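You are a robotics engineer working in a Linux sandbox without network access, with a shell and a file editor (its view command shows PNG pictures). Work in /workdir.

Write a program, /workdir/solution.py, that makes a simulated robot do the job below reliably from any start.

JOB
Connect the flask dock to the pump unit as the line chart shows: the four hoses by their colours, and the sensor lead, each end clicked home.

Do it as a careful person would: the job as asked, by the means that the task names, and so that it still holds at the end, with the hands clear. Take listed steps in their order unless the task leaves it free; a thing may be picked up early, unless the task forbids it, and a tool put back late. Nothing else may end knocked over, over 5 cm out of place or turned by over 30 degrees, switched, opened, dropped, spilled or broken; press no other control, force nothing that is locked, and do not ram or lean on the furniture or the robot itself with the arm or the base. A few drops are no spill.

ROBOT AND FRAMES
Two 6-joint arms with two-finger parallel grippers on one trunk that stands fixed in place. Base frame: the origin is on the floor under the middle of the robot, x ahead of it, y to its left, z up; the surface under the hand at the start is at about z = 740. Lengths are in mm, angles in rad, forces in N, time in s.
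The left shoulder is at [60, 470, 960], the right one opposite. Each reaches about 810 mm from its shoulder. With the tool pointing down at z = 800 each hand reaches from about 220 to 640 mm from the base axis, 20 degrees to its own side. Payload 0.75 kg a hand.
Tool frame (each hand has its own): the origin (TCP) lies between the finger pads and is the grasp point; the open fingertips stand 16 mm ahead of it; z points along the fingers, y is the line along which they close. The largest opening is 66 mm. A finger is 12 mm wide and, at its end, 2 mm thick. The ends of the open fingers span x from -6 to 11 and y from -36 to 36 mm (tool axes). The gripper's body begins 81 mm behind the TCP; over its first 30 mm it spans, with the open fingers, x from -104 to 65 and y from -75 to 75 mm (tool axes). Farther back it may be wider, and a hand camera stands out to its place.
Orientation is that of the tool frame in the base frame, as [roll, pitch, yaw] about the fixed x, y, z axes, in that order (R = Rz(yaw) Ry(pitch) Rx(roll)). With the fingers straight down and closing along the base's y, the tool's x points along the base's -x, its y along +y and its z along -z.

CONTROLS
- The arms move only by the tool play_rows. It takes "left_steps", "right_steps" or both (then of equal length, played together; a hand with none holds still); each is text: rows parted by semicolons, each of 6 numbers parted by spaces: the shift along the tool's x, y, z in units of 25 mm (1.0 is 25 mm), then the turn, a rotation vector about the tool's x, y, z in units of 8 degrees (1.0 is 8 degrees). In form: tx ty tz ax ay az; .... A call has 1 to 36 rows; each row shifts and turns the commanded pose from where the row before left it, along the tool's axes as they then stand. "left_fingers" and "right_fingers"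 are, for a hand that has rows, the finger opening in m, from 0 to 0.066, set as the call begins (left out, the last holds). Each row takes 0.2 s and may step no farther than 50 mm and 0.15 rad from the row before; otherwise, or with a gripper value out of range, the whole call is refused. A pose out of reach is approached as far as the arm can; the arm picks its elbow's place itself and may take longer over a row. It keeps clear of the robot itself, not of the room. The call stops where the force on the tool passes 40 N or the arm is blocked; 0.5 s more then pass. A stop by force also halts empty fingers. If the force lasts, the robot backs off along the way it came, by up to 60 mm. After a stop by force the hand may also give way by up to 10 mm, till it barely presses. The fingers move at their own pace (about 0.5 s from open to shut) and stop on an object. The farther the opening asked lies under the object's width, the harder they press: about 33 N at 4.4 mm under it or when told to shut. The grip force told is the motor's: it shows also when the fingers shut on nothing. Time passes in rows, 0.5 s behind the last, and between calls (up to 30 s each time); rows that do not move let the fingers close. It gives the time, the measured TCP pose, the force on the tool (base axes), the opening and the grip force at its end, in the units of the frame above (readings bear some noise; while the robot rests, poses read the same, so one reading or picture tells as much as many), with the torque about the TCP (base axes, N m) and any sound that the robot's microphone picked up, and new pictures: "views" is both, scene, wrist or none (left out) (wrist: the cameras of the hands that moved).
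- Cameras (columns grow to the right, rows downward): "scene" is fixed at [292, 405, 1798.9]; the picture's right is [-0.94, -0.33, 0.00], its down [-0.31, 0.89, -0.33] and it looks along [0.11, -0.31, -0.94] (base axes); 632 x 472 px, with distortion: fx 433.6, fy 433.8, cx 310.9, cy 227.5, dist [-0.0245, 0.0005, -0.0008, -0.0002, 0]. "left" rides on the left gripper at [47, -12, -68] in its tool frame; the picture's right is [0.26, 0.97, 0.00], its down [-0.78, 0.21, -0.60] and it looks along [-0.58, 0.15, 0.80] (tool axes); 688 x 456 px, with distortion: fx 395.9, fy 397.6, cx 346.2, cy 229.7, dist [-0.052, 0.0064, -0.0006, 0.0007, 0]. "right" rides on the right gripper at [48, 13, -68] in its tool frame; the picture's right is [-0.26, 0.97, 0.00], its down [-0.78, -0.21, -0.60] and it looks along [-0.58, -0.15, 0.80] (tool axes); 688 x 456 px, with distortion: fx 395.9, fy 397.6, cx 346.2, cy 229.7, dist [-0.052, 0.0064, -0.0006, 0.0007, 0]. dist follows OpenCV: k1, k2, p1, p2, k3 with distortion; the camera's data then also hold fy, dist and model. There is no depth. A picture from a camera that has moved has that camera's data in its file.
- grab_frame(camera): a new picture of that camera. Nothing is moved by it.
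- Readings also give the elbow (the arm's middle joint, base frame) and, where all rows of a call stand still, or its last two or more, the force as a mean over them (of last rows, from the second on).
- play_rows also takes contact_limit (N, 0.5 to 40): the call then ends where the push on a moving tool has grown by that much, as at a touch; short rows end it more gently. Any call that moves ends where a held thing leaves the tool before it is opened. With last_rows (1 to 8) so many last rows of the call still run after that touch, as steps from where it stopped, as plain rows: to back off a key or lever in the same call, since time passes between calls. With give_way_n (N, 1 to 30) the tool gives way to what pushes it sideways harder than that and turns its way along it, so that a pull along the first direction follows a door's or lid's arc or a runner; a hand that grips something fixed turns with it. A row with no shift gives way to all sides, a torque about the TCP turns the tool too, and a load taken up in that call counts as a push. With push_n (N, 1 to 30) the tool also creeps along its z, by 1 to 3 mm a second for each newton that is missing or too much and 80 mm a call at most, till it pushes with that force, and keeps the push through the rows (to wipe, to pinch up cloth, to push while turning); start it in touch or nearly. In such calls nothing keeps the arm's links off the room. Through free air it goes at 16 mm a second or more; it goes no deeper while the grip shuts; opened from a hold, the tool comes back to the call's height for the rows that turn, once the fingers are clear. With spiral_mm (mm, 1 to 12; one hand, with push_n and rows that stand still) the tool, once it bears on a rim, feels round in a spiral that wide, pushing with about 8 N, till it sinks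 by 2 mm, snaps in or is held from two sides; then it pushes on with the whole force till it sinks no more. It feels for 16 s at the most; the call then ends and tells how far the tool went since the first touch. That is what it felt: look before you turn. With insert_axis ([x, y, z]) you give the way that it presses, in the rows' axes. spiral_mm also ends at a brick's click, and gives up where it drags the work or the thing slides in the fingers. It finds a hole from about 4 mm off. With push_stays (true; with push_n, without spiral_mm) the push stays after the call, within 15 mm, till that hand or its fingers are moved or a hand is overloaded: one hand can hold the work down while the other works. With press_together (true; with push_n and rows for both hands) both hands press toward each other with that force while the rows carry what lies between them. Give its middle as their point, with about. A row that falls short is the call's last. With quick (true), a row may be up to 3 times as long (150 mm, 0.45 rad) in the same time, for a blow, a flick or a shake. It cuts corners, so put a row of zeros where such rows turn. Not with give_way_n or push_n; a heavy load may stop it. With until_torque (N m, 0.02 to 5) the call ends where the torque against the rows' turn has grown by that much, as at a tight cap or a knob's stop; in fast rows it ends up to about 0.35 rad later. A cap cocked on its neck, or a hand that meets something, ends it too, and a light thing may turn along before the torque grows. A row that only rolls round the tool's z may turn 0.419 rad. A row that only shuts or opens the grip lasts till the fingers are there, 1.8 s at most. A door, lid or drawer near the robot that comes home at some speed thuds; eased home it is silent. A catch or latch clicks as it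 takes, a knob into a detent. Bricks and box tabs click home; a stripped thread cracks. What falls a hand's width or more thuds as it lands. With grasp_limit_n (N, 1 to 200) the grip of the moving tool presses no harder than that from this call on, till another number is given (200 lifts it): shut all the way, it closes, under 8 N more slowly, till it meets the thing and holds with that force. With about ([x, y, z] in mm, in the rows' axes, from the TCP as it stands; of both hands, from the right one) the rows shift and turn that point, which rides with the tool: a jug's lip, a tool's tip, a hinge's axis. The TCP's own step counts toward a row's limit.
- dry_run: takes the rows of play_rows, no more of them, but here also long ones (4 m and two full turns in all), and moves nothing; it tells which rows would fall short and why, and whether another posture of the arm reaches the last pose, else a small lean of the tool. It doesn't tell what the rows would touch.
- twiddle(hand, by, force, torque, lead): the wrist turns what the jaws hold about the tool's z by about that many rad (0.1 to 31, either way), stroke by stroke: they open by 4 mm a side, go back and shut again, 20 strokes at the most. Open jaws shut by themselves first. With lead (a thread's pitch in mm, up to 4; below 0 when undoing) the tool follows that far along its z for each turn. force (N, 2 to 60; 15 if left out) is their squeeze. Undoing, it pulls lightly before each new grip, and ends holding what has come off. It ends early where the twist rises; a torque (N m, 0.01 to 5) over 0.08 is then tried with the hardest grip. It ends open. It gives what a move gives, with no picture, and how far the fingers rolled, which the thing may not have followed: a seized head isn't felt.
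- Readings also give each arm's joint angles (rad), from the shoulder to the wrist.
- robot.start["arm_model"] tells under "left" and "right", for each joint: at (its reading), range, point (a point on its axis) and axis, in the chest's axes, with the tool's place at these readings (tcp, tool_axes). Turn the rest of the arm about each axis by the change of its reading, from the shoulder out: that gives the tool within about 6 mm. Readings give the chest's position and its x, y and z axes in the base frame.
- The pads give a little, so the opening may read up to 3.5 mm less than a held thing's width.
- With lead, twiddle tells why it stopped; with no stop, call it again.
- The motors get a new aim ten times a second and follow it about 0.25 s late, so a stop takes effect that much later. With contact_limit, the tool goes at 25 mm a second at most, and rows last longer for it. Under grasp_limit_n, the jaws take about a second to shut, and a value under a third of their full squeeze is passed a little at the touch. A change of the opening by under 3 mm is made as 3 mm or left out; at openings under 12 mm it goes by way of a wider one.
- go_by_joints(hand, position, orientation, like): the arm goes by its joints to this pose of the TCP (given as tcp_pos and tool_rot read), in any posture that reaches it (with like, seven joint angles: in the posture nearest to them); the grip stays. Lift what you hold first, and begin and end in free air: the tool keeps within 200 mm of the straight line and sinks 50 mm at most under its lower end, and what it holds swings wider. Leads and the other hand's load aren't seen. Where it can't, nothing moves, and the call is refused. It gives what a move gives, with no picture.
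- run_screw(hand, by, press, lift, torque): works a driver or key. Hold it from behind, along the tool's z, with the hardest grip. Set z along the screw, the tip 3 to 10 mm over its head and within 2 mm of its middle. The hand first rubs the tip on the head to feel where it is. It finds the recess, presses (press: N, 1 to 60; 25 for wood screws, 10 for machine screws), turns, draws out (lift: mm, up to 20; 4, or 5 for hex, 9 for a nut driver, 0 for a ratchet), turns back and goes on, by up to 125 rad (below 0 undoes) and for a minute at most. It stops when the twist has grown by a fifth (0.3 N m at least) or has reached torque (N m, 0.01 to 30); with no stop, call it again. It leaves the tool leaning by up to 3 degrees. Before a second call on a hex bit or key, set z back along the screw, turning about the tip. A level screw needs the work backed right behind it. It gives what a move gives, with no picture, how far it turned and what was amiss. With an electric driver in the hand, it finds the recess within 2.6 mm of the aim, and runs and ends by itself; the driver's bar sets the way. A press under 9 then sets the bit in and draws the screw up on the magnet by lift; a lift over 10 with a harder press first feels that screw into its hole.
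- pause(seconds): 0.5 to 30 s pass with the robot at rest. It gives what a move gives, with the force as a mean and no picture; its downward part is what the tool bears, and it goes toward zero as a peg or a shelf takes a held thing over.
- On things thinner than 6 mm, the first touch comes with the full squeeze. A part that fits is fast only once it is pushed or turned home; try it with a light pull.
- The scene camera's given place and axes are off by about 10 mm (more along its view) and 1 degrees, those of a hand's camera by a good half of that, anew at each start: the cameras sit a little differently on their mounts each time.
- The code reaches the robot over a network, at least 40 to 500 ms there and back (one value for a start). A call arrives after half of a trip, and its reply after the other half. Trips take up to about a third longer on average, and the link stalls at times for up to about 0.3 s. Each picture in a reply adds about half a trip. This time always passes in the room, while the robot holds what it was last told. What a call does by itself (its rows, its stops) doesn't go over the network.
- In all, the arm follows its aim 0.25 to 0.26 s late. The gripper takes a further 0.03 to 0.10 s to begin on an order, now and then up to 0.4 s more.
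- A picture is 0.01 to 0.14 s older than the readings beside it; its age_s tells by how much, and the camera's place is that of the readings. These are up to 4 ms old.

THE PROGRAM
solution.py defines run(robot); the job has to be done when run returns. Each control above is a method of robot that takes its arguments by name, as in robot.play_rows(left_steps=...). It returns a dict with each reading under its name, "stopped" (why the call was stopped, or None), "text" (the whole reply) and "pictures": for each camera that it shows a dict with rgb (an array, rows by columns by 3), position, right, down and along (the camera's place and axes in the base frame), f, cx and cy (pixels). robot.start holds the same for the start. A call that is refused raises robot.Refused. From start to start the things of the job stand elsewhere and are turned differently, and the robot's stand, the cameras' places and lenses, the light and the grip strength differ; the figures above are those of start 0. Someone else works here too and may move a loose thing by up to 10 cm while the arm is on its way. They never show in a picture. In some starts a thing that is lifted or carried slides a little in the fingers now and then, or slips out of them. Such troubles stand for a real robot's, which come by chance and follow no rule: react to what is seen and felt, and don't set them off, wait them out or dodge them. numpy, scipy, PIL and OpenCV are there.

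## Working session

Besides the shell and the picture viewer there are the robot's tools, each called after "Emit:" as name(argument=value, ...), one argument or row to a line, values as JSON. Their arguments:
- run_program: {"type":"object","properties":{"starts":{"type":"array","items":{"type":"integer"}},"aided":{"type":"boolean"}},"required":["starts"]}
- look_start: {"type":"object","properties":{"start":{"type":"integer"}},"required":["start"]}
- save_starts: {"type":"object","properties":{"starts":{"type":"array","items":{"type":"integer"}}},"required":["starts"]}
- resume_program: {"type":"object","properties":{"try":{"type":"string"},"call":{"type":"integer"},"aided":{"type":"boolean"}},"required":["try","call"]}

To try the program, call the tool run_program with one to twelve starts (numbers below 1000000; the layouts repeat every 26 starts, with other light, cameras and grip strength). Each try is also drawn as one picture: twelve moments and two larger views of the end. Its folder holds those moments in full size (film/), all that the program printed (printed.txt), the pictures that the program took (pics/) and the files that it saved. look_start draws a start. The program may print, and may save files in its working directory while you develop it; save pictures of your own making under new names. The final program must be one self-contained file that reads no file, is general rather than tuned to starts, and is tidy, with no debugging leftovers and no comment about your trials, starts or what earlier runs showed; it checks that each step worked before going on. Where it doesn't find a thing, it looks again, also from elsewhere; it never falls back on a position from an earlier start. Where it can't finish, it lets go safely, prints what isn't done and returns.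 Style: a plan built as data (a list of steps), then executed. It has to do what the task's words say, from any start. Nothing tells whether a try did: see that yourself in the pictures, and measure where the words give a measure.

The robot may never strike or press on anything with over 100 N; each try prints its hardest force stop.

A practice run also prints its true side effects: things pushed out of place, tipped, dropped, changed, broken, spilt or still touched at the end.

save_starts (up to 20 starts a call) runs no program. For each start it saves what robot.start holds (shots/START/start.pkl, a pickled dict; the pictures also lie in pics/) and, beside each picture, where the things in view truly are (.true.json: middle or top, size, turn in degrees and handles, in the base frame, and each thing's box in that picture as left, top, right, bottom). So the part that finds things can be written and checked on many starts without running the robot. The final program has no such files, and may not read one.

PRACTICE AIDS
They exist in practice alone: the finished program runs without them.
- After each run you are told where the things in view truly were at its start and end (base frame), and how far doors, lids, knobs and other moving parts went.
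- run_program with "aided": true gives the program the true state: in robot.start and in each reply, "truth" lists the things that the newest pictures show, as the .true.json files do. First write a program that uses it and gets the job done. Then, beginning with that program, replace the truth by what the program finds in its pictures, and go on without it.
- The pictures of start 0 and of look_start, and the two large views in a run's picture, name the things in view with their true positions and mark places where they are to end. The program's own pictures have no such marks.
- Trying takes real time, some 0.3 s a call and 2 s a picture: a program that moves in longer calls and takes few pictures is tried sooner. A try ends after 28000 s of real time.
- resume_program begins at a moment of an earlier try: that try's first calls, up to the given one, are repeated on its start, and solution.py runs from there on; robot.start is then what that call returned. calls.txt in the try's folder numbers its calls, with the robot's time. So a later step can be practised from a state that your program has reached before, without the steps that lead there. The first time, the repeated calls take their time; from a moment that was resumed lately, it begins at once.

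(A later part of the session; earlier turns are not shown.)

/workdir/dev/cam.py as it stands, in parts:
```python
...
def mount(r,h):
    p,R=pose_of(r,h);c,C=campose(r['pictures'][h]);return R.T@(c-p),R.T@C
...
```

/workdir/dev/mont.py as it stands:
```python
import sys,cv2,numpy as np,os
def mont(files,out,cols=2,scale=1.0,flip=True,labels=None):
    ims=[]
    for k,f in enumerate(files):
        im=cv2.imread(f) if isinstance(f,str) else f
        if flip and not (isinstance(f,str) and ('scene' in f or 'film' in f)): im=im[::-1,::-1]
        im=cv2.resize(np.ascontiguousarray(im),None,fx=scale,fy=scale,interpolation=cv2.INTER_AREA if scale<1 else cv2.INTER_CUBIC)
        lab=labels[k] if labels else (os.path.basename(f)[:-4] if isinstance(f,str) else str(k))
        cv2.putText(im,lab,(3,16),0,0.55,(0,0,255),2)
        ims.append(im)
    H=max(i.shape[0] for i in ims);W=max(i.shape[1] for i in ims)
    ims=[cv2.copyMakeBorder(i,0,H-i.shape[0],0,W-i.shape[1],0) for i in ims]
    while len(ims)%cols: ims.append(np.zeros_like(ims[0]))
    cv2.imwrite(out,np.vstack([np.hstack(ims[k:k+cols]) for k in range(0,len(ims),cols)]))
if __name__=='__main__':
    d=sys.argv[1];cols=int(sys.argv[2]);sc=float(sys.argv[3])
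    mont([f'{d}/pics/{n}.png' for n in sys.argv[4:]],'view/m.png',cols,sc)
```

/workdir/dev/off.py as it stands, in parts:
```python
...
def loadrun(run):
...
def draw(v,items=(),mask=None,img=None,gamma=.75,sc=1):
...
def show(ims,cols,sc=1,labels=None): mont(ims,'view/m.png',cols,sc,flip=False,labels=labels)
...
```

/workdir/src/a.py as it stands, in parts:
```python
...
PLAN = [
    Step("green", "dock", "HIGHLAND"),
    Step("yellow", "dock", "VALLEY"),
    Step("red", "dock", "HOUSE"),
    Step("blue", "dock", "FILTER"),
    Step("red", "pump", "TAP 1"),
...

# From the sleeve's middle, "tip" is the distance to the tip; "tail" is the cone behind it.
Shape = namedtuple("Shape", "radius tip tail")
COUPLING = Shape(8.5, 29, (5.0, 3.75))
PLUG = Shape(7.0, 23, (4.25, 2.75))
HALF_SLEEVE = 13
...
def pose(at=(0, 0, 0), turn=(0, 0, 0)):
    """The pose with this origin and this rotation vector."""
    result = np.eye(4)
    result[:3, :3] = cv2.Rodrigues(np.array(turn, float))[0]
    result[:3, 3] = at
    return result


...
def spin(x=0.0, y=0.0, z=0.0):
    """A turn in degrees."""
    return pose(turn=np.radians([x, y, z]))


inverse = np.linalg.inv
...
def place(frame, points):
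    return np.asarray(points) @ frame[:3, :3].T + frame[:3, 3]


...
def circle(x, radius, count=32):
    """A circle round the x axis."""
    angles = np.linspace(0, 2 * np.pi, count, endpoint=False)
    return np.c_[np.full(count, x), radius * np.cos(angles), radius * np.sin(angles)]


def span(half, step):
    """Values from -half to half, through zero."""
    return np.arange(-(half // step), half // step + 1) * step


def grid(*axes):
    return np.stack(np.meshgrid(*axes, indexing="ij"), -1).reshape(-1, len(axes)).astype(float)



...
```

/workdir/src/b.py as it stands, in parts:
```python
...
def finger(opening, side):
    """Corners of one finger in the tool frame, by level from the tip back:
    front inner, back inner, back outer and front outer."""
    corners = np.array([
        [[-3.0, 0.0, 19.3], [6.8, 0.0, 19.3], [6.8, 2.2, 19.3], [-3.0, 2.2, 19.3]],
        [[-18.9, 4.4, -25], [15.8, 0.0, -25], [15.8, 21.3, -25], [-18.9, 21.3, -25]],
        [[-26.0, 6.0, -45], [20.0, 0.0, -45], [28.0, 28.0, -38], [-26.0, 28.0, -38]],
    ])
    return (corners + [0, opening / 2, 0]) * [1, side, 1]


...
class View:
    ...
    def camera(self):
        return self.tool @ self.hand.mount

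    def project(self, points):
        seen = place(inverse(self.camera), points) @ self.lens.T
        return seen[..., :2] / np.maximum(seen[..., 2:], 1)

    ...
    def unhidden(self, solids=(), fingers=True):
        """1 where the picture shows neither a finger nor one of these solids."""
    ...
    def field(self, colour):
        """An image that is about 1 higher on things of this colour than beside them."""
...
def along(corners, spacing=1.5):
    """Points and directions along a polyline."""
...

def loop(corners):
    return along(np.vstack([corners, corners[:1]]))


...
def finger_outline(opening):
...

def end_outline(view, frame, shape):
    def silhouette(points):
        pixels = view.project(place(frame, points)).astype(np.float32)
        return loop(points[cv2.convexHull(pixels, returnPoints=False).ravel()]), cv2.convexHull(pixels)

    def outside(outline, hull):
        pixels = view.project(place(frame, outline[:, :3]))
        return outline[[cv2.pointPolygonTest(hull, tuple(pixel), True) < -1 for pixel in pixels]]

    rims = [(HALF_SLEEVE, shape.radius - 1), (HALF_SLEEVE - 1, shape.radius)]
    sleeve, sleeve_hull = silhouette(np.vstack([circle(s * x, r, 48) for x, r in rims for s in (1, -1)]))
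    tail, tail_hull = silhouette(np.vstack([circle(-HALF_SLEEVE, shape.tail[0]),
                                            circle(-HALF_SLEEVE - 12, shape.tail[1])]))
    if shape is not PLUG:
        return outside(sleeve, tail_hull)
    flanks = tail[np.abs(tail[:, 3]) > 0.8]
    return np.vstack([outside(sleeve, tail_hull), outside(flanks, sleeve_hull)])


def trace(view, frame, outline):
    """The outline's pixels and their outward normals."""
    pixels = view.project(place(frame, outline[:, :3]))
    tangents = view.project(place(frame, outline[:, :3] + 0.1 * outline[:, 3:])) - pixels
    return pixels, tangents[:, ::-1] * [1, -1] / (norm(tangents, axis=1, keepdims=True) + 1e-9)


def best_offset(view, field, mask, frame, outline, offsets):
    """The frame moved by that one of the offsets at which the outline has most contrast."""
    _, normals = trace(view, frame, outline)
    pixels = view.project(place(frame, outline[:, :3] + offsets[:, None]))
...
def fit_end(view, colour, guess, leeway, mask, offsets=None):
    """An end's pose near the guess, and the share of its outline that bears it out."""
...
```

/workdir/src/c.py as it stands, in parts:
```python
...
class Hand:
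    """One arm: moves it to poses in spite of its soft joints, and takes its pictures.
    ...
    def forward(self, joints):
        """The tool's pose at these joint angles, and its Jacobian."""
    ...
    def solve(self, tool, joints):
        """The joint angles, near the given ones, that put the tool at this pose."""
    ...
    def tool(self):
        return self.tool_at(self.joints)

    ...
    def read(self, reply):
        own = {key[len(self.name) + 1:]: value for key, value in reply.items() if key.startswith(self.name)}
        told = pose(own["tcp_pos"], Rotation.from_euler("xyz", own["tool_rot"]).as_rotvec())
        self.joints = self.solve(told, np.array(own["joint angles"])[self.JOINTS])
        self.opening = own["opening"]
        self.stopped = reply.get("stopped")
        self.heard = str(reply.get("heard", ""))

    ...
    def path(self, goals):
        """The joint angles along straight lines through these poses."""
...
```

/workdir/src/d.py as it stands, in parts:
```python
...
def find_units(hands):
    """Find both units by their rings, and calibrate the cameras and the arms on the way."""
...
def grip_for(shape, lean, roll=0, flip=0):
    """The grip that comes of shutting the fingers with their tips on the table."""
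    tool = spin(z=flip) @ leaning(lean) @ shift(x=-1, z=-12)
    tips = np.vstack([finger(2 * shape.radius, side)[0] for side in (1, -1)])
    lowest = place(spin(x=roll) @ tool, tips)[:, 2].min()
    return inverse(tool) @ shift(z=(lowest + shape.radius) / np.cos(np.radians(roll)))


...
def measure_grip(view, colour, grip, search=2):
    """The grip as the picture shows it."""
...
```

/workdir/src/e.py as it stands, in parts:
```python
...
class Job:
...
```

```bash
cd /workdir; awk '/^STEP/{n++} n>=1' runs/020_start18/out.txt | sed -n 51,75p | cut -c1-200; cat > dev/replay.py <<'E'
from off import *
def load(run):
    L,H,V=loadrun(run)
    first=[v for v in V.values() if 'find_units' in ''.join(v.who) or 'look_from' in v.who]
    sight=[];units={}
    keys=sorted(V)
    class Fake:
        pass
    # replay the unit search with the logged pictures
    it=iter(keys)
    for h in H.values():
        h.look_from=lambda st:V[next(it)];h.park=lambda:None
    units=find_units(list(H.values()))
    J=Job.__new__(Job);J.hands=list(H.values());J.units=units;J.done=[];J.ends={s.colour:[] for s in PLAN};J.clutter=np.zeros(Job.TABLE.shape[:2],np.float32)
    return L,H,V,J
def fing(v): return (v.tool,finger_outline(v.opening))
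E
cat > dev/t8.py <<'E'
from replay import *
L,H,V,J=load('020_start18')
for h in H.values(): print(h.name,h.offsets*1000,h.mount[:3,3]-h.told_mount[:3,3])
ims=[]
for n,e in((56,[236.1,343.2,744.1]),(58,[235.7,344.3,744.3])):
    v=V[n];fr,s=fit_end(v,'green',pose(e)@spin(z=90),[5,5,4,.01,3,6],v.unhidden());ims.append(draw(v,[fing(v),(fr,end_outline(v,fr,COUPLING))],v.unhidden()))
v=V[66];g=measure_grip(v,'green',grip_for(COUPLING,22,14),4);fr=v.tool@g;ims.append(draw(v,[fing(v),(fr,end_outline(v,fr,COUPLING))],v.unhidden()))
v=V[53];ims.append(draw(v,[fing(v)],v.unhidden()))
show(ims,2)
E
python3 dev/t8.py
```

```text
85 pick/set_fingers l t127 [320.8 203.1 759.2] F [-9  9 16] op 15.6  
86 _run_module_as_main/_run_code l t128 [321.8 206.7 784.1] F [ 3 -4 -2] op 15.6  
87 PIC l _run_code/look
   grip at [ 5.2 -0.  10.6] lean 19.9 yaw 0.0 corner 10.6 -5.4 support 0.34
   insertion roll None
88 dry l every row is in reach
   lay at [404.  144.7 748.5] 75
89 lay/carry l t132 [404.2 153.2 767.1] F [-3  4  1] op 15.4  
90 _run_code/lay l t133 [407.1 148.3 759.3] F [-6  8  7] op 15.4  
91 lay/set_fingers l t135 [407.6 146.5 759.4] F [-7  7  6] op 25.3  
92 _run_code/lay l t136 [405.4 147.1 825.8] F [ 0  2 -3] op 25.5  
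93 survey/look_from l t140 [ 302.2   70.9 1032.9] F [-6  8 -3] op 65.5  
94 PIC l look_from/look
   ends green ([409, 144, 748], 69)
   ends yellow ([297, 385, 746], 91)
95 dry l every row is in reach
   grasp left roll 0 at [ 1.2  0.  12.4] lean 22.0 yaw 0.0 corner 6.4 -4.8
96 _run_code/pick l t146 [404.5 131.1 831.7] F [ 2 -1  2] op 25.5  
97 PIC l pick/look
   hover [412.9 149.9 743.7] 69 pitch -0 support 0.87 TRUE [411, 145, 749] tilt 87
98 pick/settle l t148 [412.1 147.3 775.2] F [ 1 -1  1] op 25.5  
99 pick/settle l t148 [413.  149.4 772.7] F [ 0 -3  2] op 25.5  
100 pick/settle l t150 [414.2 148.1 778.2] F [-1  2 -3] op 25.5  
101 pick/settle l t151 [410.  147.4 773.4] F [ 1 -1  1] op 25.5  
102 PIC l pick/look
left [-2.1 -9.1  4.5 19.1 -3.7 47.3] [-1.3 -3.5 -4. ]
right [-23.6  -7.8  -1.6  81.8  -2.4   5.9] [-7.   2.8  3.8]
   grip at [ 8.6  0.1 12. ] lean 20.9 yaw -0.4 support 0.44
```

View /workdir/view/m.png

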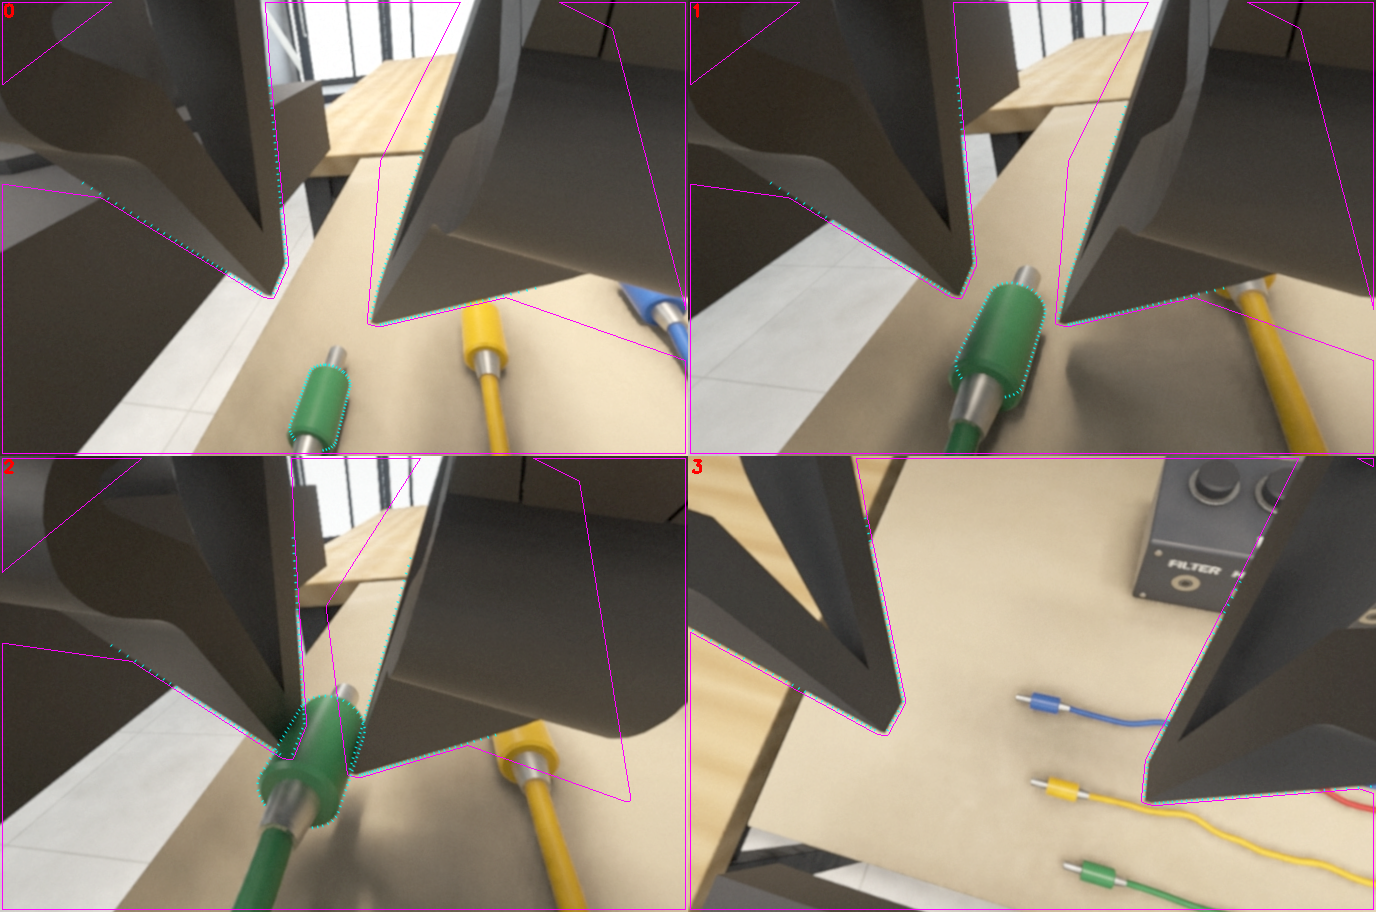

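```bash
cd /workdir; cat > dev/t8.py <<'E'
from replay import *
L,H,V,J=load('020_start18')
ims=[]
def crop(v,fr,im,sc,half=80):
    c=(v.project(fr[:3,3])+.5)*sc;h,w=im.shape[:2];c=np.array([w-c[0],h-c[1]]).astype(int);r=half*sc
    im=cv2.copyMakeBorder(im,r,r,r,r,0);return im[c[1]:c[1]+2*r,c[0]:c[0]+2*r]
for n,e in((58,[235.7,344.3,744.3,90]),(81,[320,206.9,745.4,76])):
    v=V[n];fr,s=fit_end(v,'green',pose(e[:3])@spin(z=e[3]),[5,5,4,.01,3,6],v.unhidden());print(fr[:3,3],fr[2,0]*57)
    it=[(fr,end_outline(v,fr,COUPLING))]
    ims+=[crop(v,fr,draw(v,it,sc=3),3),crop(v,fr,draw(v,it,img=v.field('green'),sc=3),3)]
    f2=pose([237.7,337.5,748.5] if n==58 else [319,200.5,748.8])@spin(z=e[3]);ims.append(crop(v,fr,draw(v,[(f2,end_outline(v,f2,COUPLING))],sc=3),3))
show(ims,3)
E
python3 dev/t8.py
```

```text
[235.7 344.5 744.3] 2.418048171875502
[319.9 206.5 745.7] -1.4000515262834965
```

View /workdir/view/m.png

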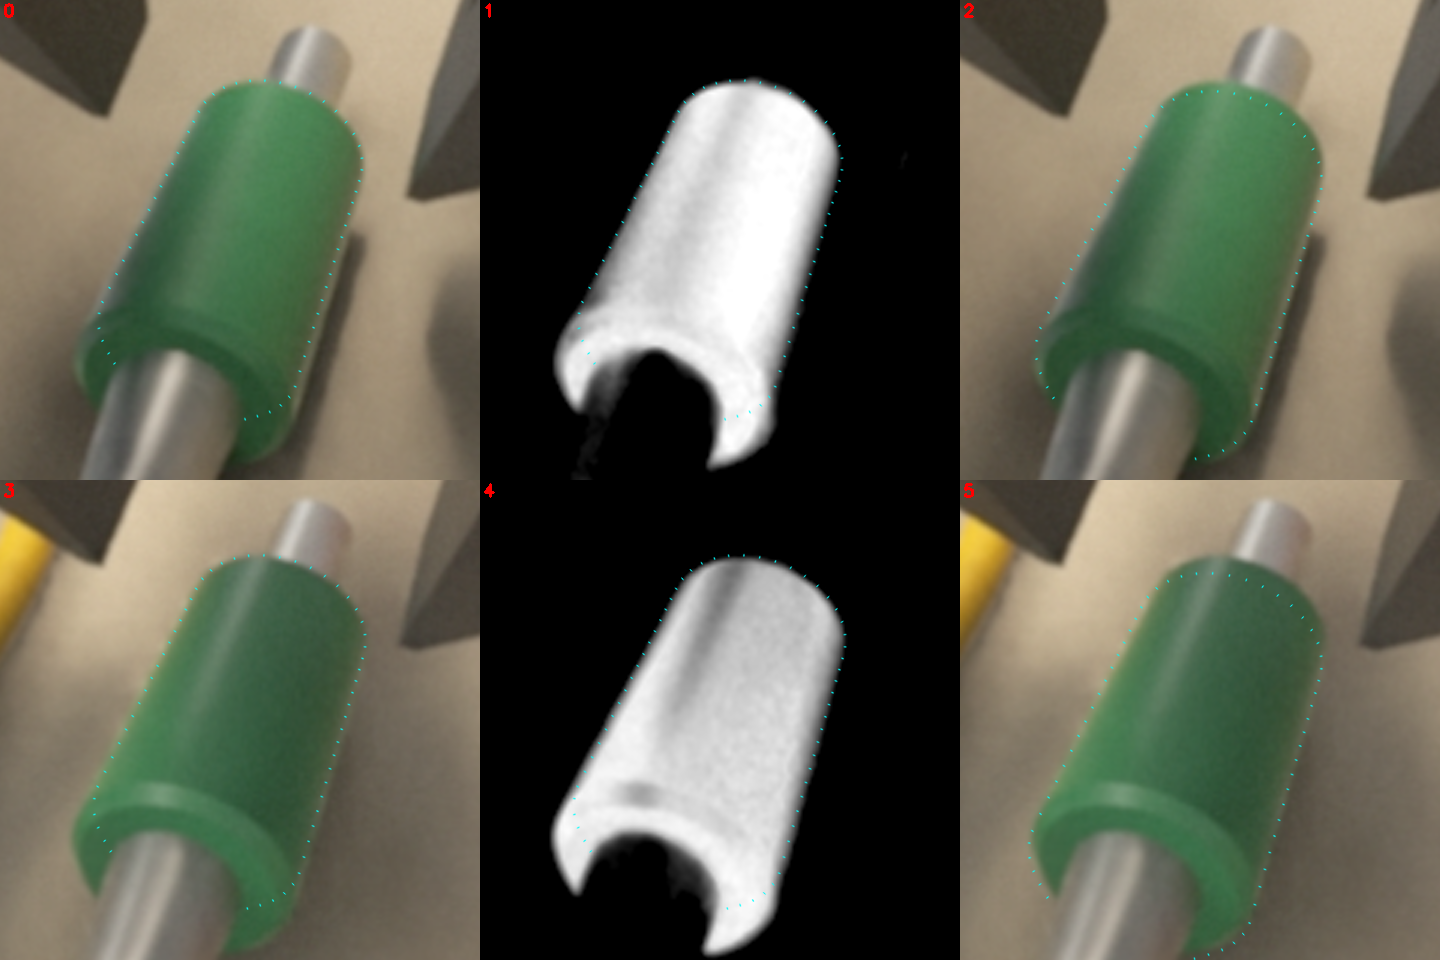

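```bash
cd /workdir; python3 - <<'E'
b=open('src/b.py').read()
b=b.replace("[[-18.9, 4.4, -25], [15.8, 0.0, -25],","[[-18.9, 4.4, -25], [15.8, 4.4, -25],")
b=b.replace("[[-26.0, 6.0, -45], [20.0, 0.0, -45], [28.0, 28.0, -38], [-26.0, 28.0, -38]]","[[-26.0, 6.4, -45], [20.0, 6.4, -45], [20.0, 28.0, -40], [-26.0, 28.0, -40]]")
old=b[b.index('def end_outline('):b.index('def trace(')]
new='''def end_outline(view, frame, shape):
    def silhouette(*rims):
        points = np.vstack([circle(x, radius, 48) for x, radius in rims])
        pixels = view.project(place(frame, points)).astype(np.float32)
        return loop(points[cv2.convexHull(pixels, returnPoints=False).ravel()], 1), cv2.convexHull(pixels)

    def depth(outline, hull):
        pixels = view.project(place(frame, outline[:, :3]))
        return np.array([cv2.pointPolygonTest(hull, tuple(pixel), True) for pixel in pixels])

    sleeve, sleeve_hull = silhouette(*[(side * (HALF_SLEEVE - cut), shape.radius - 1 + cut)
                                       for side in (1, -1) for cut in (0, 1)])
    from_behind = place(inverse(frame), view.camera[:3, 3])[0] < 0
    if from_behind:
        stub, stub_hull = silhouette((-HALF_SLEEVE, shape.tail[0]), (-HALF_SLEEVE - 12, shape.tail[1]))
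    else:
        stub, stub_hull = silhouette((HALF_SLEEVE, shape.pin), (shape.tip, shape.pin))
    sleeve = sleeve[depth(sleeve, stub_hull) < -1]
    # The glossy flanks mirror what lies beside them, so they look narrower and count for less.
    flank = np.abs(sleeve[:, 3]) > 0.8
    parts = [sleeve[~flank], sleeve[flank][::3] * [1, 0.94, 0.94, 1, 1, 1]]
    if shape is not PLUG:
        parts.append(stub[depth(stub, sleeve_hull) > 2] * [1, 1, 1, -1, -1, -1])
    elif from_behind:
        parts.append(stub[(depth(stub, sleeve_hull) < -1) & (np.abs(stub[:, 3]) > 0.8)][::2])
    return np.vstack(parts)


'''
b=b.replace(old,new)
b=b.replace('''def loop(corners):
    return along(np.vstack([corners, corners[:1]]))''','''def loop(corners, spacing=1.5):
    return along(np.vstack([corners, corners[:1]]), spacing)''')
open('src/b.py','w').write(b)
a=open('src/a.py').read()
a=a.replace('''# From the sleeve's middle, "tip" is the distance to the tip; "tail" is the cone behind it.
Shape = namedtuple("Shape", "radius tip tail")
COUPLING = Shape(8.5, 29, (5.0, 3.75))
PLUG = Shape(7.0, 23, (4.25, 2.75))''','''# The radii of an end's sleeve, pin and conical tail, and the distance from its frame to its tip.
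Shape = namedtuple("Shape", "radius pin tail tip")
COUPLING = Shape(8.5, 4.0, (5.0, 3.75), 29)
PLUG = Shape(7.0, 2.5, (4.25, 2.75), 23)''')
open('src/a.py','w').write(a)
E
cat > dev/t8.py <<'E'
from replay import *
L,H,V,J=load('020_start18')
ims=[]
for n,e in((56,[237,335,746,90]),(58,[237,335,746,90]),(81,[317,200,747,76])):
    v=V[n];fr,s=fit_end(v,'green',pose(e[:3])@spin(z=e[3]),[5,5,4,.01,3,6],v.unhidden(),grid(span(20,1.5),span(20,1.5),span(4,2)));print(fr[:3,3],fr[2,0]*57,s)
    ims.append(draw(v,[(fr,end_outline(v,fr,COUPLING))],v.unhidden()))
for n,r in((66,14),(87,0)):
    v=V[n];g=measure_grip(v,'green',grip_for(COUPLING,22,r),4);fr=v.tool@g;ims.append(draw(v,[(fr,end_outline(v,fr,COUPLING))],v.unhidden()))
n=[k for k,v in V.items() if 'align' in v.who][0];v=V[n];g=measure_grip(v,'green',grip_for(COUPLING,22,0),4);fr=v.tool@g;ims.append(draw(v,[(fr,end_outline(v,fr,COUPLING))],v.unhidden()));print(n)
show(ims,2)
E
python3 dev/t8.py
cat > dev/lag.py <<'E'
from off import *
def lags(run):
    L=pickle.load(open(f'runs/{run}/log.pkl','rb'));rob=types.SimpleNamespace(start=L[0]['r']);H={n:Hand(rob,n) for n in('left','right')};out=[]
    for l in L[1:]:
        if l['call']!='play_rows':continue
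        for n,h in H.items():
            if n+'_steps' not in l['kw']:continue
            q0=h.joints;qa=[h.solve(h.aim,q0)]
            for row in l['kw'][n+'_steps'].split(';'):
                s=np.array(row.split(),float);h.aim=h.aim@pose(s[:3]*25,s[3:]*np.radians(8));qa.append(h.solve(h.aim,qa[-1]))
            h.read(l['r'])
            if h.stopped: h.aim=h.forward(h.joints)[0];continue
            out.append(dict(n=l['n'],hand=n,q0=q0,q=h.joints,qa=np.array(qa),tool=h.forward(h.joints)[0],who=l['who'],F=np.array(l['r'][n+'_ft_force'])))
    return out
if __name__=='__main__':
  for run in sys.argv[1:]:
    O=lags(run)
    for n in('left','right'):
        o=[x for x in O if x['hand']==n and x['tool'][2,3]>768 and np.abs(x['F']).max()<12]
        s=f'{run} {n[0]} '
        for j in range(6):
            for sg in(1,-1):
                v=[(x['qa'][-1,j]-x['q'][j])*1e3 for x in o if (x['q'][j]-x['q0'][j])*sg>.004 and (x['qa'][-1,j]-x['qa'][-2,j])*sg>.0007]
                s+=' %.0f±%.0f'%(np.median(v),np.std(v)) if v else ' -'
            s+=' |'
        print(s)
E
python3 dev/lag.py 020_start18 019_start0 019_start1 019_start5 019_start6
```

```text
[238.4 337.  750.5] 4.978079232264715 0.9240506329113924
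[238.7 336.1 750.2] 3.266233398460481 0.9240506329113924
[319.4 200.1 751.1] 0.9462285847954105 0.9240506329113924
   grip at [ 8.9 -0.3 10.7] lean 21.6 yaw -1.1 support 0.76
   grip at [ 5.3 -0.3  9.6] lean 19.6 yaw -0.2 support 0.72
   grip at [-0.8 -0.2 13.1] lean 25.3 yaw -0.3 support 0.54
109
020_start18 l  5±5 -3±4 | 10±8 -24±8 | 5±5 -12±10 | 4±6 -4±7 | 6±7 -4±5 | 5±8 -3±7 |
020_start18 r  4±5 0±5 | 14±13 -22±133 | 8±179 -10±20 | -0±7 -8±32 | 1±12 -7±6 | 7±8 4±6 |
019_start0 l  6±6 -1±3 | 13±3 -21±4 | 11±4 -15±4 | -11±8 -17±6 | 8±3 -6±7 | 11±7 3±7 |
019_start0 r  2±0 -0±3 | 12±2 -21±6 | 7±5 -11±4 | 4±4 -11±7 | 6±3 -4±4 | 0±5 1±5 |
019_start1 l  3±5 -1±3 | 14±5 -21±6 | 11±6 -13±7 | -5±5 -10±7 | 11±3 -8±4 | 10±5 2±7 |
019_start1 r  3±1 -2±3 | 11±5 -18±5 | 5±5 -11±7 | -0±6 -9±7 | 8±4 -5±4 | 6±3 -0±5 |
019_start5 l  2±3 -4±3 | 12±5 -20±6 | 6±3 -14±7 | -1±7 -4±6 | 8±2 -0±3 | 3±3 -6±6 |
019_start5 r  3±1 1±5 | 17±5 -16±6 | 4±4 -17±8 | 5±0 -12±9 | 9±4 -5±5 | 3±4 7±8 |
019_start6 l  2±2 -5±3 | 10±7 -24±7 | 12±4 -7±6 | 1±5 -6±8 | 2±4 -7±4 | 5±5 -5±6 |
019_start6 r  1±3 5±7 | 19±4 -18±7 | -1±9 -14±9 | 3±0 -11±8 | 9±6 -6±6 | 5±4 6±8 |
```

View /workdir/view/m.png

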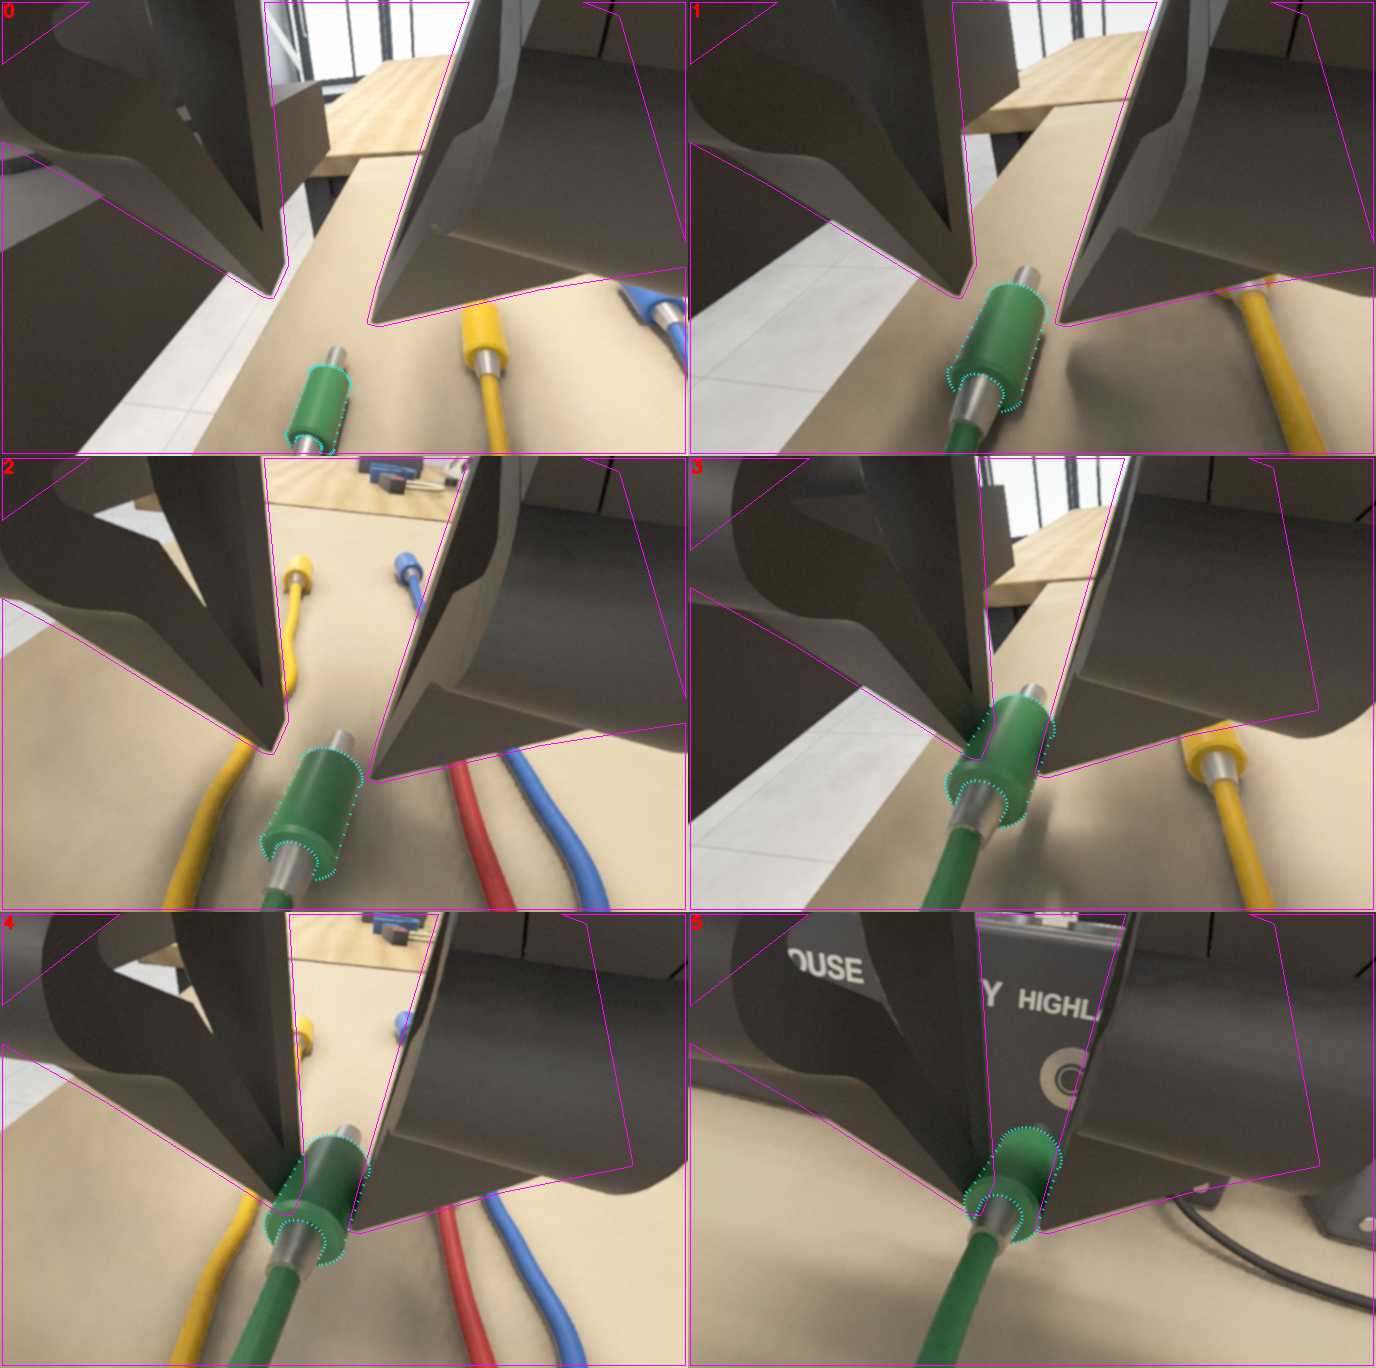

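```bash
cd /workdir; cat > dev/t9.py <<'E'
from lag import *
np.set_printoptions(precision=0)
O=lags('020_start18')
for x in O:
    if 55<=x['n']<=63 or 75<=x['n']<=84 or 96<=x['n']<=106: print(x['n'],len(x['qa'])-1,'cmd',(x['qa'][-1]-x['qa'][0])*1e3,'moved',(x['q']-x['q0'])*1e3,'lag',(x['qa'][-1]-x['q'])*1e3,x['tool'][:3,3])
E
python3 dev/t9.py
```

```text
55 22 cmd [ 512.  435.  319. -238. -590. 2106.] moved [ 528.  403.  315. -245. -582. 2115.] lag [ -2.  18.  12.  -5. -11.   3.] [260. 317. 833.]
57 4 cmd [ -34.  104.  118.  -24. -226.   25.] moved [ -30.  103.  122.  -23. -234.   19.] lag [-6. 19.  9. -5. -3.  9.] [247. 340. 777.]
59 2 cmd [ 30.  47. -25. -24. -13.  34.] moved [ 22.  44.  -6. -21. -17.  36.] lag [  3.  22. -11.  -8.   1.   7.] [244. 340. 766.]
60 2 cmd [ -8.   1.   0.  -0.  13. -11.] moved [ 1.  5. -4. -2.  5. -0.] lag [-6. 18. -7. -6.  9. -4.] [244. 340. 766.]
61 2 cmd [  0. -46.  20.   6.   0.  -0.] moved [ -1. -13.   1.   3.  13.  -5.] lag [ -5. -14.  12.  -3.  -4.   1.] [244. 340. 770.]
62 2 cmd [ -0.  49.  -0.  -6. -15.  12.] moved [ -2.  14.   4.  -0. -17.   3.] lag [-3. 21.  8. -9. -2. 10.] [243. 341. 765.]
63 2 cmd [ 11.  30.   6.  -3. -34.  12.] moved [  7.  11.   1. -11.  -7.  26.] lag [  1.  40.  13.  -0. -29.  -4.] [243. 342. 762.]
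75 20 cmd [ 324.  388.  241. -506. -586. 1787.] moved [ 315.  354.  225. -498. -575. 1777.] lag [ 5. 16.  6. -5. -3.  5.] [315. 190. 832.]
77 3 cmd [ -40.  102.   72.  -47. -173.   31.] moved [ -30.  109.   63.  -48. -169.   38.] lag [-5.  9. 15. -4. -8. -2.] [321. 206. 772.]
78 2 cmd [ -0. -49.   4.   6.  -2. -14.] moved [ -0. -17.  10.  -1. -11.  -8.] lag [ -5. -23.   8.   3.   1.  -8.] [322. 205. 776.]
79 2 cmd [ -1.  47. -22.   0.  14.   1.] moved [-4. 11. -7.  4.  7. -7.] lag [-2. 13. -6. -0.  8.  0.] [322. 206. 774.]
80 2 cmd [  8. -46.  22.  -6.   1.  10.] moved [  1. -13.   7.   1.   5.   1.] lag [  5. -21.  10.  -7.   3.   9.] [321. 207. 778.]
82 2 cmd [-14.  64.   5.  16. -48.  -2.] moved [ -2.  30.   4.   9. -39.   6.] lag [-7. 13. 11. -0. -6.  0.] [319. 206. 764.]
83 2 cmd [  0. -47.  -0.  -7.  -2. -11.] moved [ -4.  -7.  -2.   1.   2. -14.] lag [ -3. -26.  12.  -8. -10.   3.] [321. 206. 767.]
84 2 cmd [  9.  73. -22.  -5. -24.  25.] moved [  5.  18.  -1.  -9. -25.  20.] lag [ 1. 28. -9. -5. -8.  9.] [322. 203. 759.]
96 19 cmd [ -13.  171.  407. -619. -563. 1240.] moved [  -7.  174.  389. -605. -558. 1230.] lag [-5. 12.  4. -7.  5. -2.] [404. 131. 832.]
98 3 cmd [ -30.   76.   75.  -29. -151.   18.] moved [ -28.   75.   71.  -29. -145.   17.] lag [-7. 13.  8. -6. -1. -1.] [412. 147. 775.]
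99 2 cmd [ -1.  -1.   0.  -2.  -1. -11.] moved [ -4.   3.   3.  -0.  -5. -12.] lag [-4.  9.  5. -8.  3.  0.] [413. 149. 773.]
100 2 cmd [  8. -44. -20.   0.  12.  15.] moved [ 3. -6. -8. -6. 13. 16.] lag [  2. -29.  -7.  -2.   2.  -1.] [414. 148. 778.]
101 2 cmd [ -0.  45.  23.   7. -15. -13.] moved [ 4.  4.  9. 10. -9. -5.] lag [-2. 12.  7. -5. -3. -9.] [410. 147. 773.]
103 2 cmd [ 39.  53. -85. -69.  68.  30.] moved [ 34.  50. -64. -63.  57.  14.] lag [  3.  15. -14. -12.   8.   6.] [411. 140. 770.]
104 2 cmd [ -1.  22.  -0.  -5. -29.  10.] moved [  2.  25. -10.  -9. -17.  11.] lag [-0. 12. -4. -8. -4.  6.] [413. 138. 760.]
105 4 cmd [0. 0. 0. 0. 0. 0.] moved [ 0.  2. -4. -0.  4.  1.] lag [-0. 10. -1. -8. -7.  5.] [413. 138. 760.]
106 2 cmd [   0. -102.   19.   15.   68.  -32.] moved [ -0. -59.   5.  10.  57. -25.] lag [  0. -32.  12.  -3.   4.  -1.] [411. 139. 790.]
```

```bash
cd /workdir; cat > dev/t9.py <<'E'
from lag import *
np.set_printoptions(precision=1)
for run in ['020_start18']+sorted(os.path.basename(p) for p in glob.glob('runs/019*'))[:4]:
  O=lags(run);L=pickle.load(open(f'runs/{run}/log.pkl','rb'));rob=types.SimpleNamespace(start=L[0]['r'])
  for n in('left','right'):
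    h=Hand(rob,n);o=[x for x in O if x['hand']==n and x['tool'][2,3]>770 and np.abs(x['F']).max()<12 and x['n']<900]
    s=f'{run} {n[0]} {len(o)}'
    for j in range(6):
        A=[];b=[]
        for x in o:
            d=x['qa'][-1,j]-x['qa'][-2,j];sg=np.sign(d)
            if abs(d)>.0007 and (x['q'][j]-x['q0'][j])*sg>.004:
                T,Jc=h.forward(x['q']);g=(Jc[:3,j]+np.cross(Jc[3:,j],-110*T[:3,2]))[2]
                A.append([sg,d*10,g/100,1]);b.append((x['qa'][-1,j]-x['q'][j])*1e3)
        A=np.array(A);b=np.array(b)
        if len(b)<6: s+=' | -';continue
        w=np.ones(len(b))
        for _ in range(5): c=np.linalg.solve(A.T*w@A+np.eye(4)*.05,A.T*w@b);r=b-A@c;w=1/(1+(r/5)**2)
        s+=' | %.0f %.0f %.0f %.0f ±%.1f'%(*c,1.48*np.median(np.abs(r)))
    print(s)
E
python3 dev/t9.py; grep -B3 -A3 "passed its limit" runs/020_start18/out.txt | cut -c1-170 | head -60
```

```text
020_start18 l 341 | 3 1 0 -1 ±3.3 | 16 5 5 12 ±6.4 | 7 6 2 1 ±4.6 | 2 5 -1 1 ±7.7 | 2 7 8 -1 ±5.3 | 4 -1 0 -1 ±7.4
020_start18 r 53 | 3 -2 0 1 ±3.3 | 18 3 4 12 ±6.3 | 6 7 2 -1 ±6.7 | 2 16 -16 -4 ±6.6 | 4 1 13 2 ±6.8 | 5 -3 -0 4 ±9.2
019_start0 l 14 | 4 -1 0 2 ±2.3 | 14 9 2 1 ±3.5 | 11 2 -3 -9 ±5.3 | 5 -9 11 -13 ±4.1 | 5 7 3 0 ±4.0 | 10 -8 0 8 ±5.2
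019_start0 r 13 | 1 -0 0 0 ±1.6 | 14 10 4 10 ±1.1 | 4 6 -1 -3 ±2.9 | 9 -15 13 -5 ±4.5 | 4 2 4 -0 ±3.1 | 2 -2 0 1 ±2.1
019_start1 l 14 | 4 -4 0 1 ±2.4 | 8 18 4 10 ±1.8 | 8 6 -1 -6 ±4.2 | 3 1 12 -7 ±5.4 | 7 3 6 1 ±1.8 | 11 -10 0 6 ±7.4
019_start1 r 14 | 3 -1 0 1 ±1.5 | 14 11 4 12 ±1.3 | 5 4 -0 -2 ±4.0 | 4 -0 7 -5 ±8.4 | 6 -1 6 1 ±3.4 | 3 0 0 3 ±4.2
019_start23 l 13 | 1 3 0 2 ±2.7 | 6 19 5 10 ±1.6 | 9 -0 -2 -9 ±4.5 | 2 4 12 -9 ±6.4 | 4 5 6 1 ±0.8 | 14 -9 -0 9 ±5.8
019_start23 r 14 | 1 -2 0 -0 ±4.2 | 14 7 4 14 ±2.0 | 6 2 0 0 ±3.4 | 4 2 7 -4 ±11.1 | 6 -2 15 -1 ±2.3 | 1 -1 0 2 ±4.1
019_start5 l 13 | 2 3 0 -1 ±3.5 | 12 11 6 15 ±2.1 | 8 4 0 -2 ±3.6 | 1 4 13 -2 ±5.3 | 3 4 4 3 ±1.4 | 6 -3 -0 -0 ±3.8
019_start5 r 13 | 7 -12 0 0 ±2.6 | 14 13 4 17 ±2.7 | 3 12 -1 -6 ±3.8 | 11 -21 -1 -4 ±5.8 | 5 3 13 -1 ±4.1 | -0 -2 0 5 ±6.6
232 pick/settle l t317 [298.4 382.2 763.7] F [-3  1  2] op 25.3  
233 pick/settle l t318 [298.4 383.4 768.6] F [ 4 -2 -3] op 25.3  
234 _run_code/pick l t319 [299.3 382.2 759.2] F [-12   3  27] op 23.7  
235 pick/set_fingers l t320 [301.2 381.9 759.2] F [-5 -1  2] op 23.7  stopped in row 1 (left hand): the force on the tool passed its limit at 40 N (the readings are from 
TROUBLE the fingers shut to 23.7 mm, which is not the sleeve
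236 withdraw/set_fingers l t322 [302.7 381.8 759.3] F [ 3 -2  2] op 24.4  
237 _run_code/withdraw l t324 [279.5 374.5 835.3] F [ 4 -2 -2] op 24.6  
--
   lay at [331.5 246.6 748.5] 45
519 lay/carry l t698 [330.3 250.5 768.5] F [1 1 3] op 15.4  
520 _run_code/lay l t700 [333.2 247.7 759.1] F [-8  9 14] op 15.4  
521 lay/set_fingers l t700 [332.3 248.3 759.3] F [-2  1 -1] op 20.9  stopped in row 1 (left hand): the force on the tool passed its limit at 40 N (the readings are from a
522 _run_code/lay l t702 [333.2 244.9 829.9] F [ 0  1 -4] op 20.9  
523 survey/look_from l t705 [ 301.2  231.8 1032.5] F [-5  4 -2] op 66.0  
524 PIC l look_from/look
--
578 pick/settle l t773 [318.3 268.1 763.6] F [-2  3  2] op 25.3  
579 pick/settle l t774 [319.9 267.5 767.8] F [ 2 -2 -4] op 25.3  
580 _run_code/pick l t775 [319.8 267.5 759. ] F [-11   9  24] op 25.3  
581 pick/set_fingers l t776 [320.3 266.7 759.2] F [-1  0  6] op 15.6  stopped in row 1 (left hand): the force on the tool passed its limit at 40 N (the readings are from 
582 _run_module_as_main/_run_code l t777 [317.5 270.  784.9] F [-1  1 -3] op 16.8  
583 PIC l _run_code/look
   grip at [ 5.3  0.2 12.4] lean 17.2 yaw 0.0 corner 10.0 -4.2 support 0.38
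--
680 _run_code/insert l t905 [478.7 310.9 790.8] F [-11   0   3] op 15.4  
681 _run_code/insert l t919 [491.4 311.3 791.6] F [-3  1  5] op 15.4  stopped in row 3 (left hand): it sank and bears again, or is held from two sides; the commanded pose
   pushed [-17.1  -1.7  -1.7] TRUE [493, 309, 785] tilt 91
682 _run_code/insert l t927 [493.3 311.8 792.2] F [-5  1  5] op 15.4  stopped in row 3 (left hand): the force on the tool passed its limit at 42 N (the readings are from 
   pushed [-15.7  -1.5  -1. ] TRUE [494, 309, 785] tilt 89
683 _run_code/insert l t929 [450.2 313.  801.5] F [ 5  0 -3] op 15.4  
684 dry l every row is in reach
--
   lay at [343.2 318.4 748.5] 90
732 lay/carry l t998 [341.1 321.  769.3] F [0 0 2] op 15.4  
733 _run_code/lay l t999 [341.8 320.3 759.3] F [-10   6  19] op 15.2  
734 lay/set_fingers l t1000 [339.8 319.9 759.5] F [-4 -1 10] op 24.2  stopped in row 1 (left hand): the force on the tool passed its limit at 42 N (the readings are from 
735 _run_code/lay l t1001 [346.6 312.5 824. ] F [ 0  1 -3] op 21.2  
TROUBLE the end is not to be made out in the fingers
736 withdraw/set_fingers l t1003 [346.9 312.  825.7] F [ 0  0 -4] op 24.2  
--
750 pick/settle l t1024 [343.3 320.5 762. ] F [-4  3  3] op 25.5  
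751 pick/settle l t1025 [342.1 320.9 766.7] F [ 3 -4 -4] op 25.5  
752 _run_code/pick l t1026 [342.2 320.5 759.3] F [-10   4  23] op 24.4  
753 pick/set_fingers l t1027 [343.2 320.3 759.3] F [ 0 -2  6] op 15.4  stopped in row 1 (left hand): the force on the tool passed its limit at 40 N (the readings are from
754 _run_module_as_main/_run_code l t1028 [340.7 321.3 784.7] F [ 4 -2 -3] op 15.6  
755 PIC l _run_code/look
   grip at [ 1.6  0.  13.2] lean 21.4 yaw -0.3 corner 6.5 -4.0 support 0.30
--
846 pick/settle r t1162 [ 321.  -235.9  761.6] F [-12  -6  12] op 23.2  
847 pick/settle r t1163 [ 320.9 -235.9  761.6] F [-10  -3  10] op 23.5  
848 pick/settle r t1164 [ 324.6 -233.6  762.3] F [-2 -2  0] op 24.8  
849 _run_code/pick r t1166 [ 325.5 -232.6  761.4] F [-1  0  8] op 24.2  stopped in row 2 (right hand): the force on the tool passed its limit at 44 N (the readings are fr
TROUBLE the right hand stopped in row 2 (right hand): the force on the tool passed its limit at 44 N (the readings are from after the stop); the commanded pose is now the
850 withdraw/set_fingers r t1167 [ 325.5 -232.6  761.4] F [-1  0  8] op 24.4  
851 _run_code/withdraw r t1169 [ 297.7 -227.6  840.4] F [ 3  5 -3] op 24.8  
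852 survey/look_from r t1172 [ 305.7 -236.4 1032.6] F [-5 -3 -2] op 66.0  
```

```bash
cd /workdir; grep -E "^STEP|lay at|ends green|TROUBLE" runs/020_start18/out.txt | cut -c1-110 | head -70; ls runs/020_start18/film
```

```text
   ends green ([235, 340, 746], 90)
   ends green ([236, 336, 746], 90)
   ends green ([237, 335, 746], 89)
   ends green ([233, -255, 748], -90)
   ends green ([232, -251, 747], -91)
STEP green dock HIGHLAND
   ends green ([237, 335, 746], 90)
   lay at [320.  198.3 748.5] 75
   ends green ([317, 200, 747], 76)
   lay at [404.  144.7 748.5] 75
   ends green ([409, 144, 748], 69)
   lay at [404.  191.3 748.5] 0
TROUBLE the socket is not to be made out
   ends green ([401, 213, 747], 29)
   lay at [404.  152.7 748.5] 30
   ends green ([395, 168, 747], 29)
   lay at [404.  136.7 748.5] 15
   ends green ([399, 147, 748], 24)
   lay at [404.  115.4 748.5] 15
   ends green ([403, 117, 748], 18)
   lay at [404.  149.3 748.5] 15
   ends green ([397, 163, 747], 27)
   lay at [404.  131.3 748.5] 15
STEP yellow dock VALLEY
TROUBLE the fingers shut to 23.7 mm, which is not the sleeve
   ends green ([374, 119, 747], 0)
   lay at [403.7 202.6 748.5] 0
TROUBLE the socket is not to be made out
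   lay at [403.7 176.7 748.5] 30
   lay at [307.7 193.1 748.5] 15
   lay at [307.7 204.  748.5] 45
   lay at [307.7 162.2 748.5] 30
   lay at [403.7 201.1 748.5] 0
TROUBLE the socket is not to be made out
   lay at [403.7 170.9 748.5] 30
STEP red dock HOUSE
   lay at [319.5 251.6 748.5] 75
TROUBLE the end is not to be made out in the fingers
   lay at [403.5 254.1 748.5] 0
TROUBLE the socket is not to be made out
   lay at [403.5 240.8 748.5] 0
TROUBLE the socket is not to be made out
   lay at [319.5 259.  748.5] 30
   lay at [331.5 246.6 748.5] 45
   lay at [307.5 282.5 748.5] 30
   lay at [319.5 261.3 748.5] 45
   lay at [319.5 224.7 748.5] 45
STEP blue dock FILTER
   lay at [403.2 335.8 748.5] 75
   lay at [355.2 319.4 748.5] 75
   lay at [403.2 306.8 748.5] 0
TROUBLE the end did not click home
   lay at [307.2 330.3 748.5] 90
   lay at [343.2 318.4 748.5] 90
TROUBLE the end is not to be made out in the fingers
   lay at [403.2 305.9 748.5] 0
TROUBLE the socket is not to be made out
   lay at [403.2 310.3 748.5] 60
   lay at [355.2 325.9 748.5] 45
STEP red pump TAP 1
TROUBLE the end does not lie where it was seen
TROUBLE the right hand stopped in row 2 (right hand): the force on the tool passed its limit at 44 N (the read
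   lay at [405.   -6.7 748.5] 0
TROUBLE the socket is not to be made out
   lay at [405.   23.8 748.5] 0
TROUBLE the socket is not to be made out
   lay at [393.  -49.4 748.5] 0
TROUBLE the socket is not to be made out
   lay at [405.   -7.3 748.5] 0
TROUBLE the socket is not to be made out
00_0s.png
01_52s.png
02_99s.png
03_180s.png
04_282s.png
05_434s.png
06_632s.png
07_778s.png
08_967s.png
09_1256s.png
10_1550s.png
11_1879s.png
```

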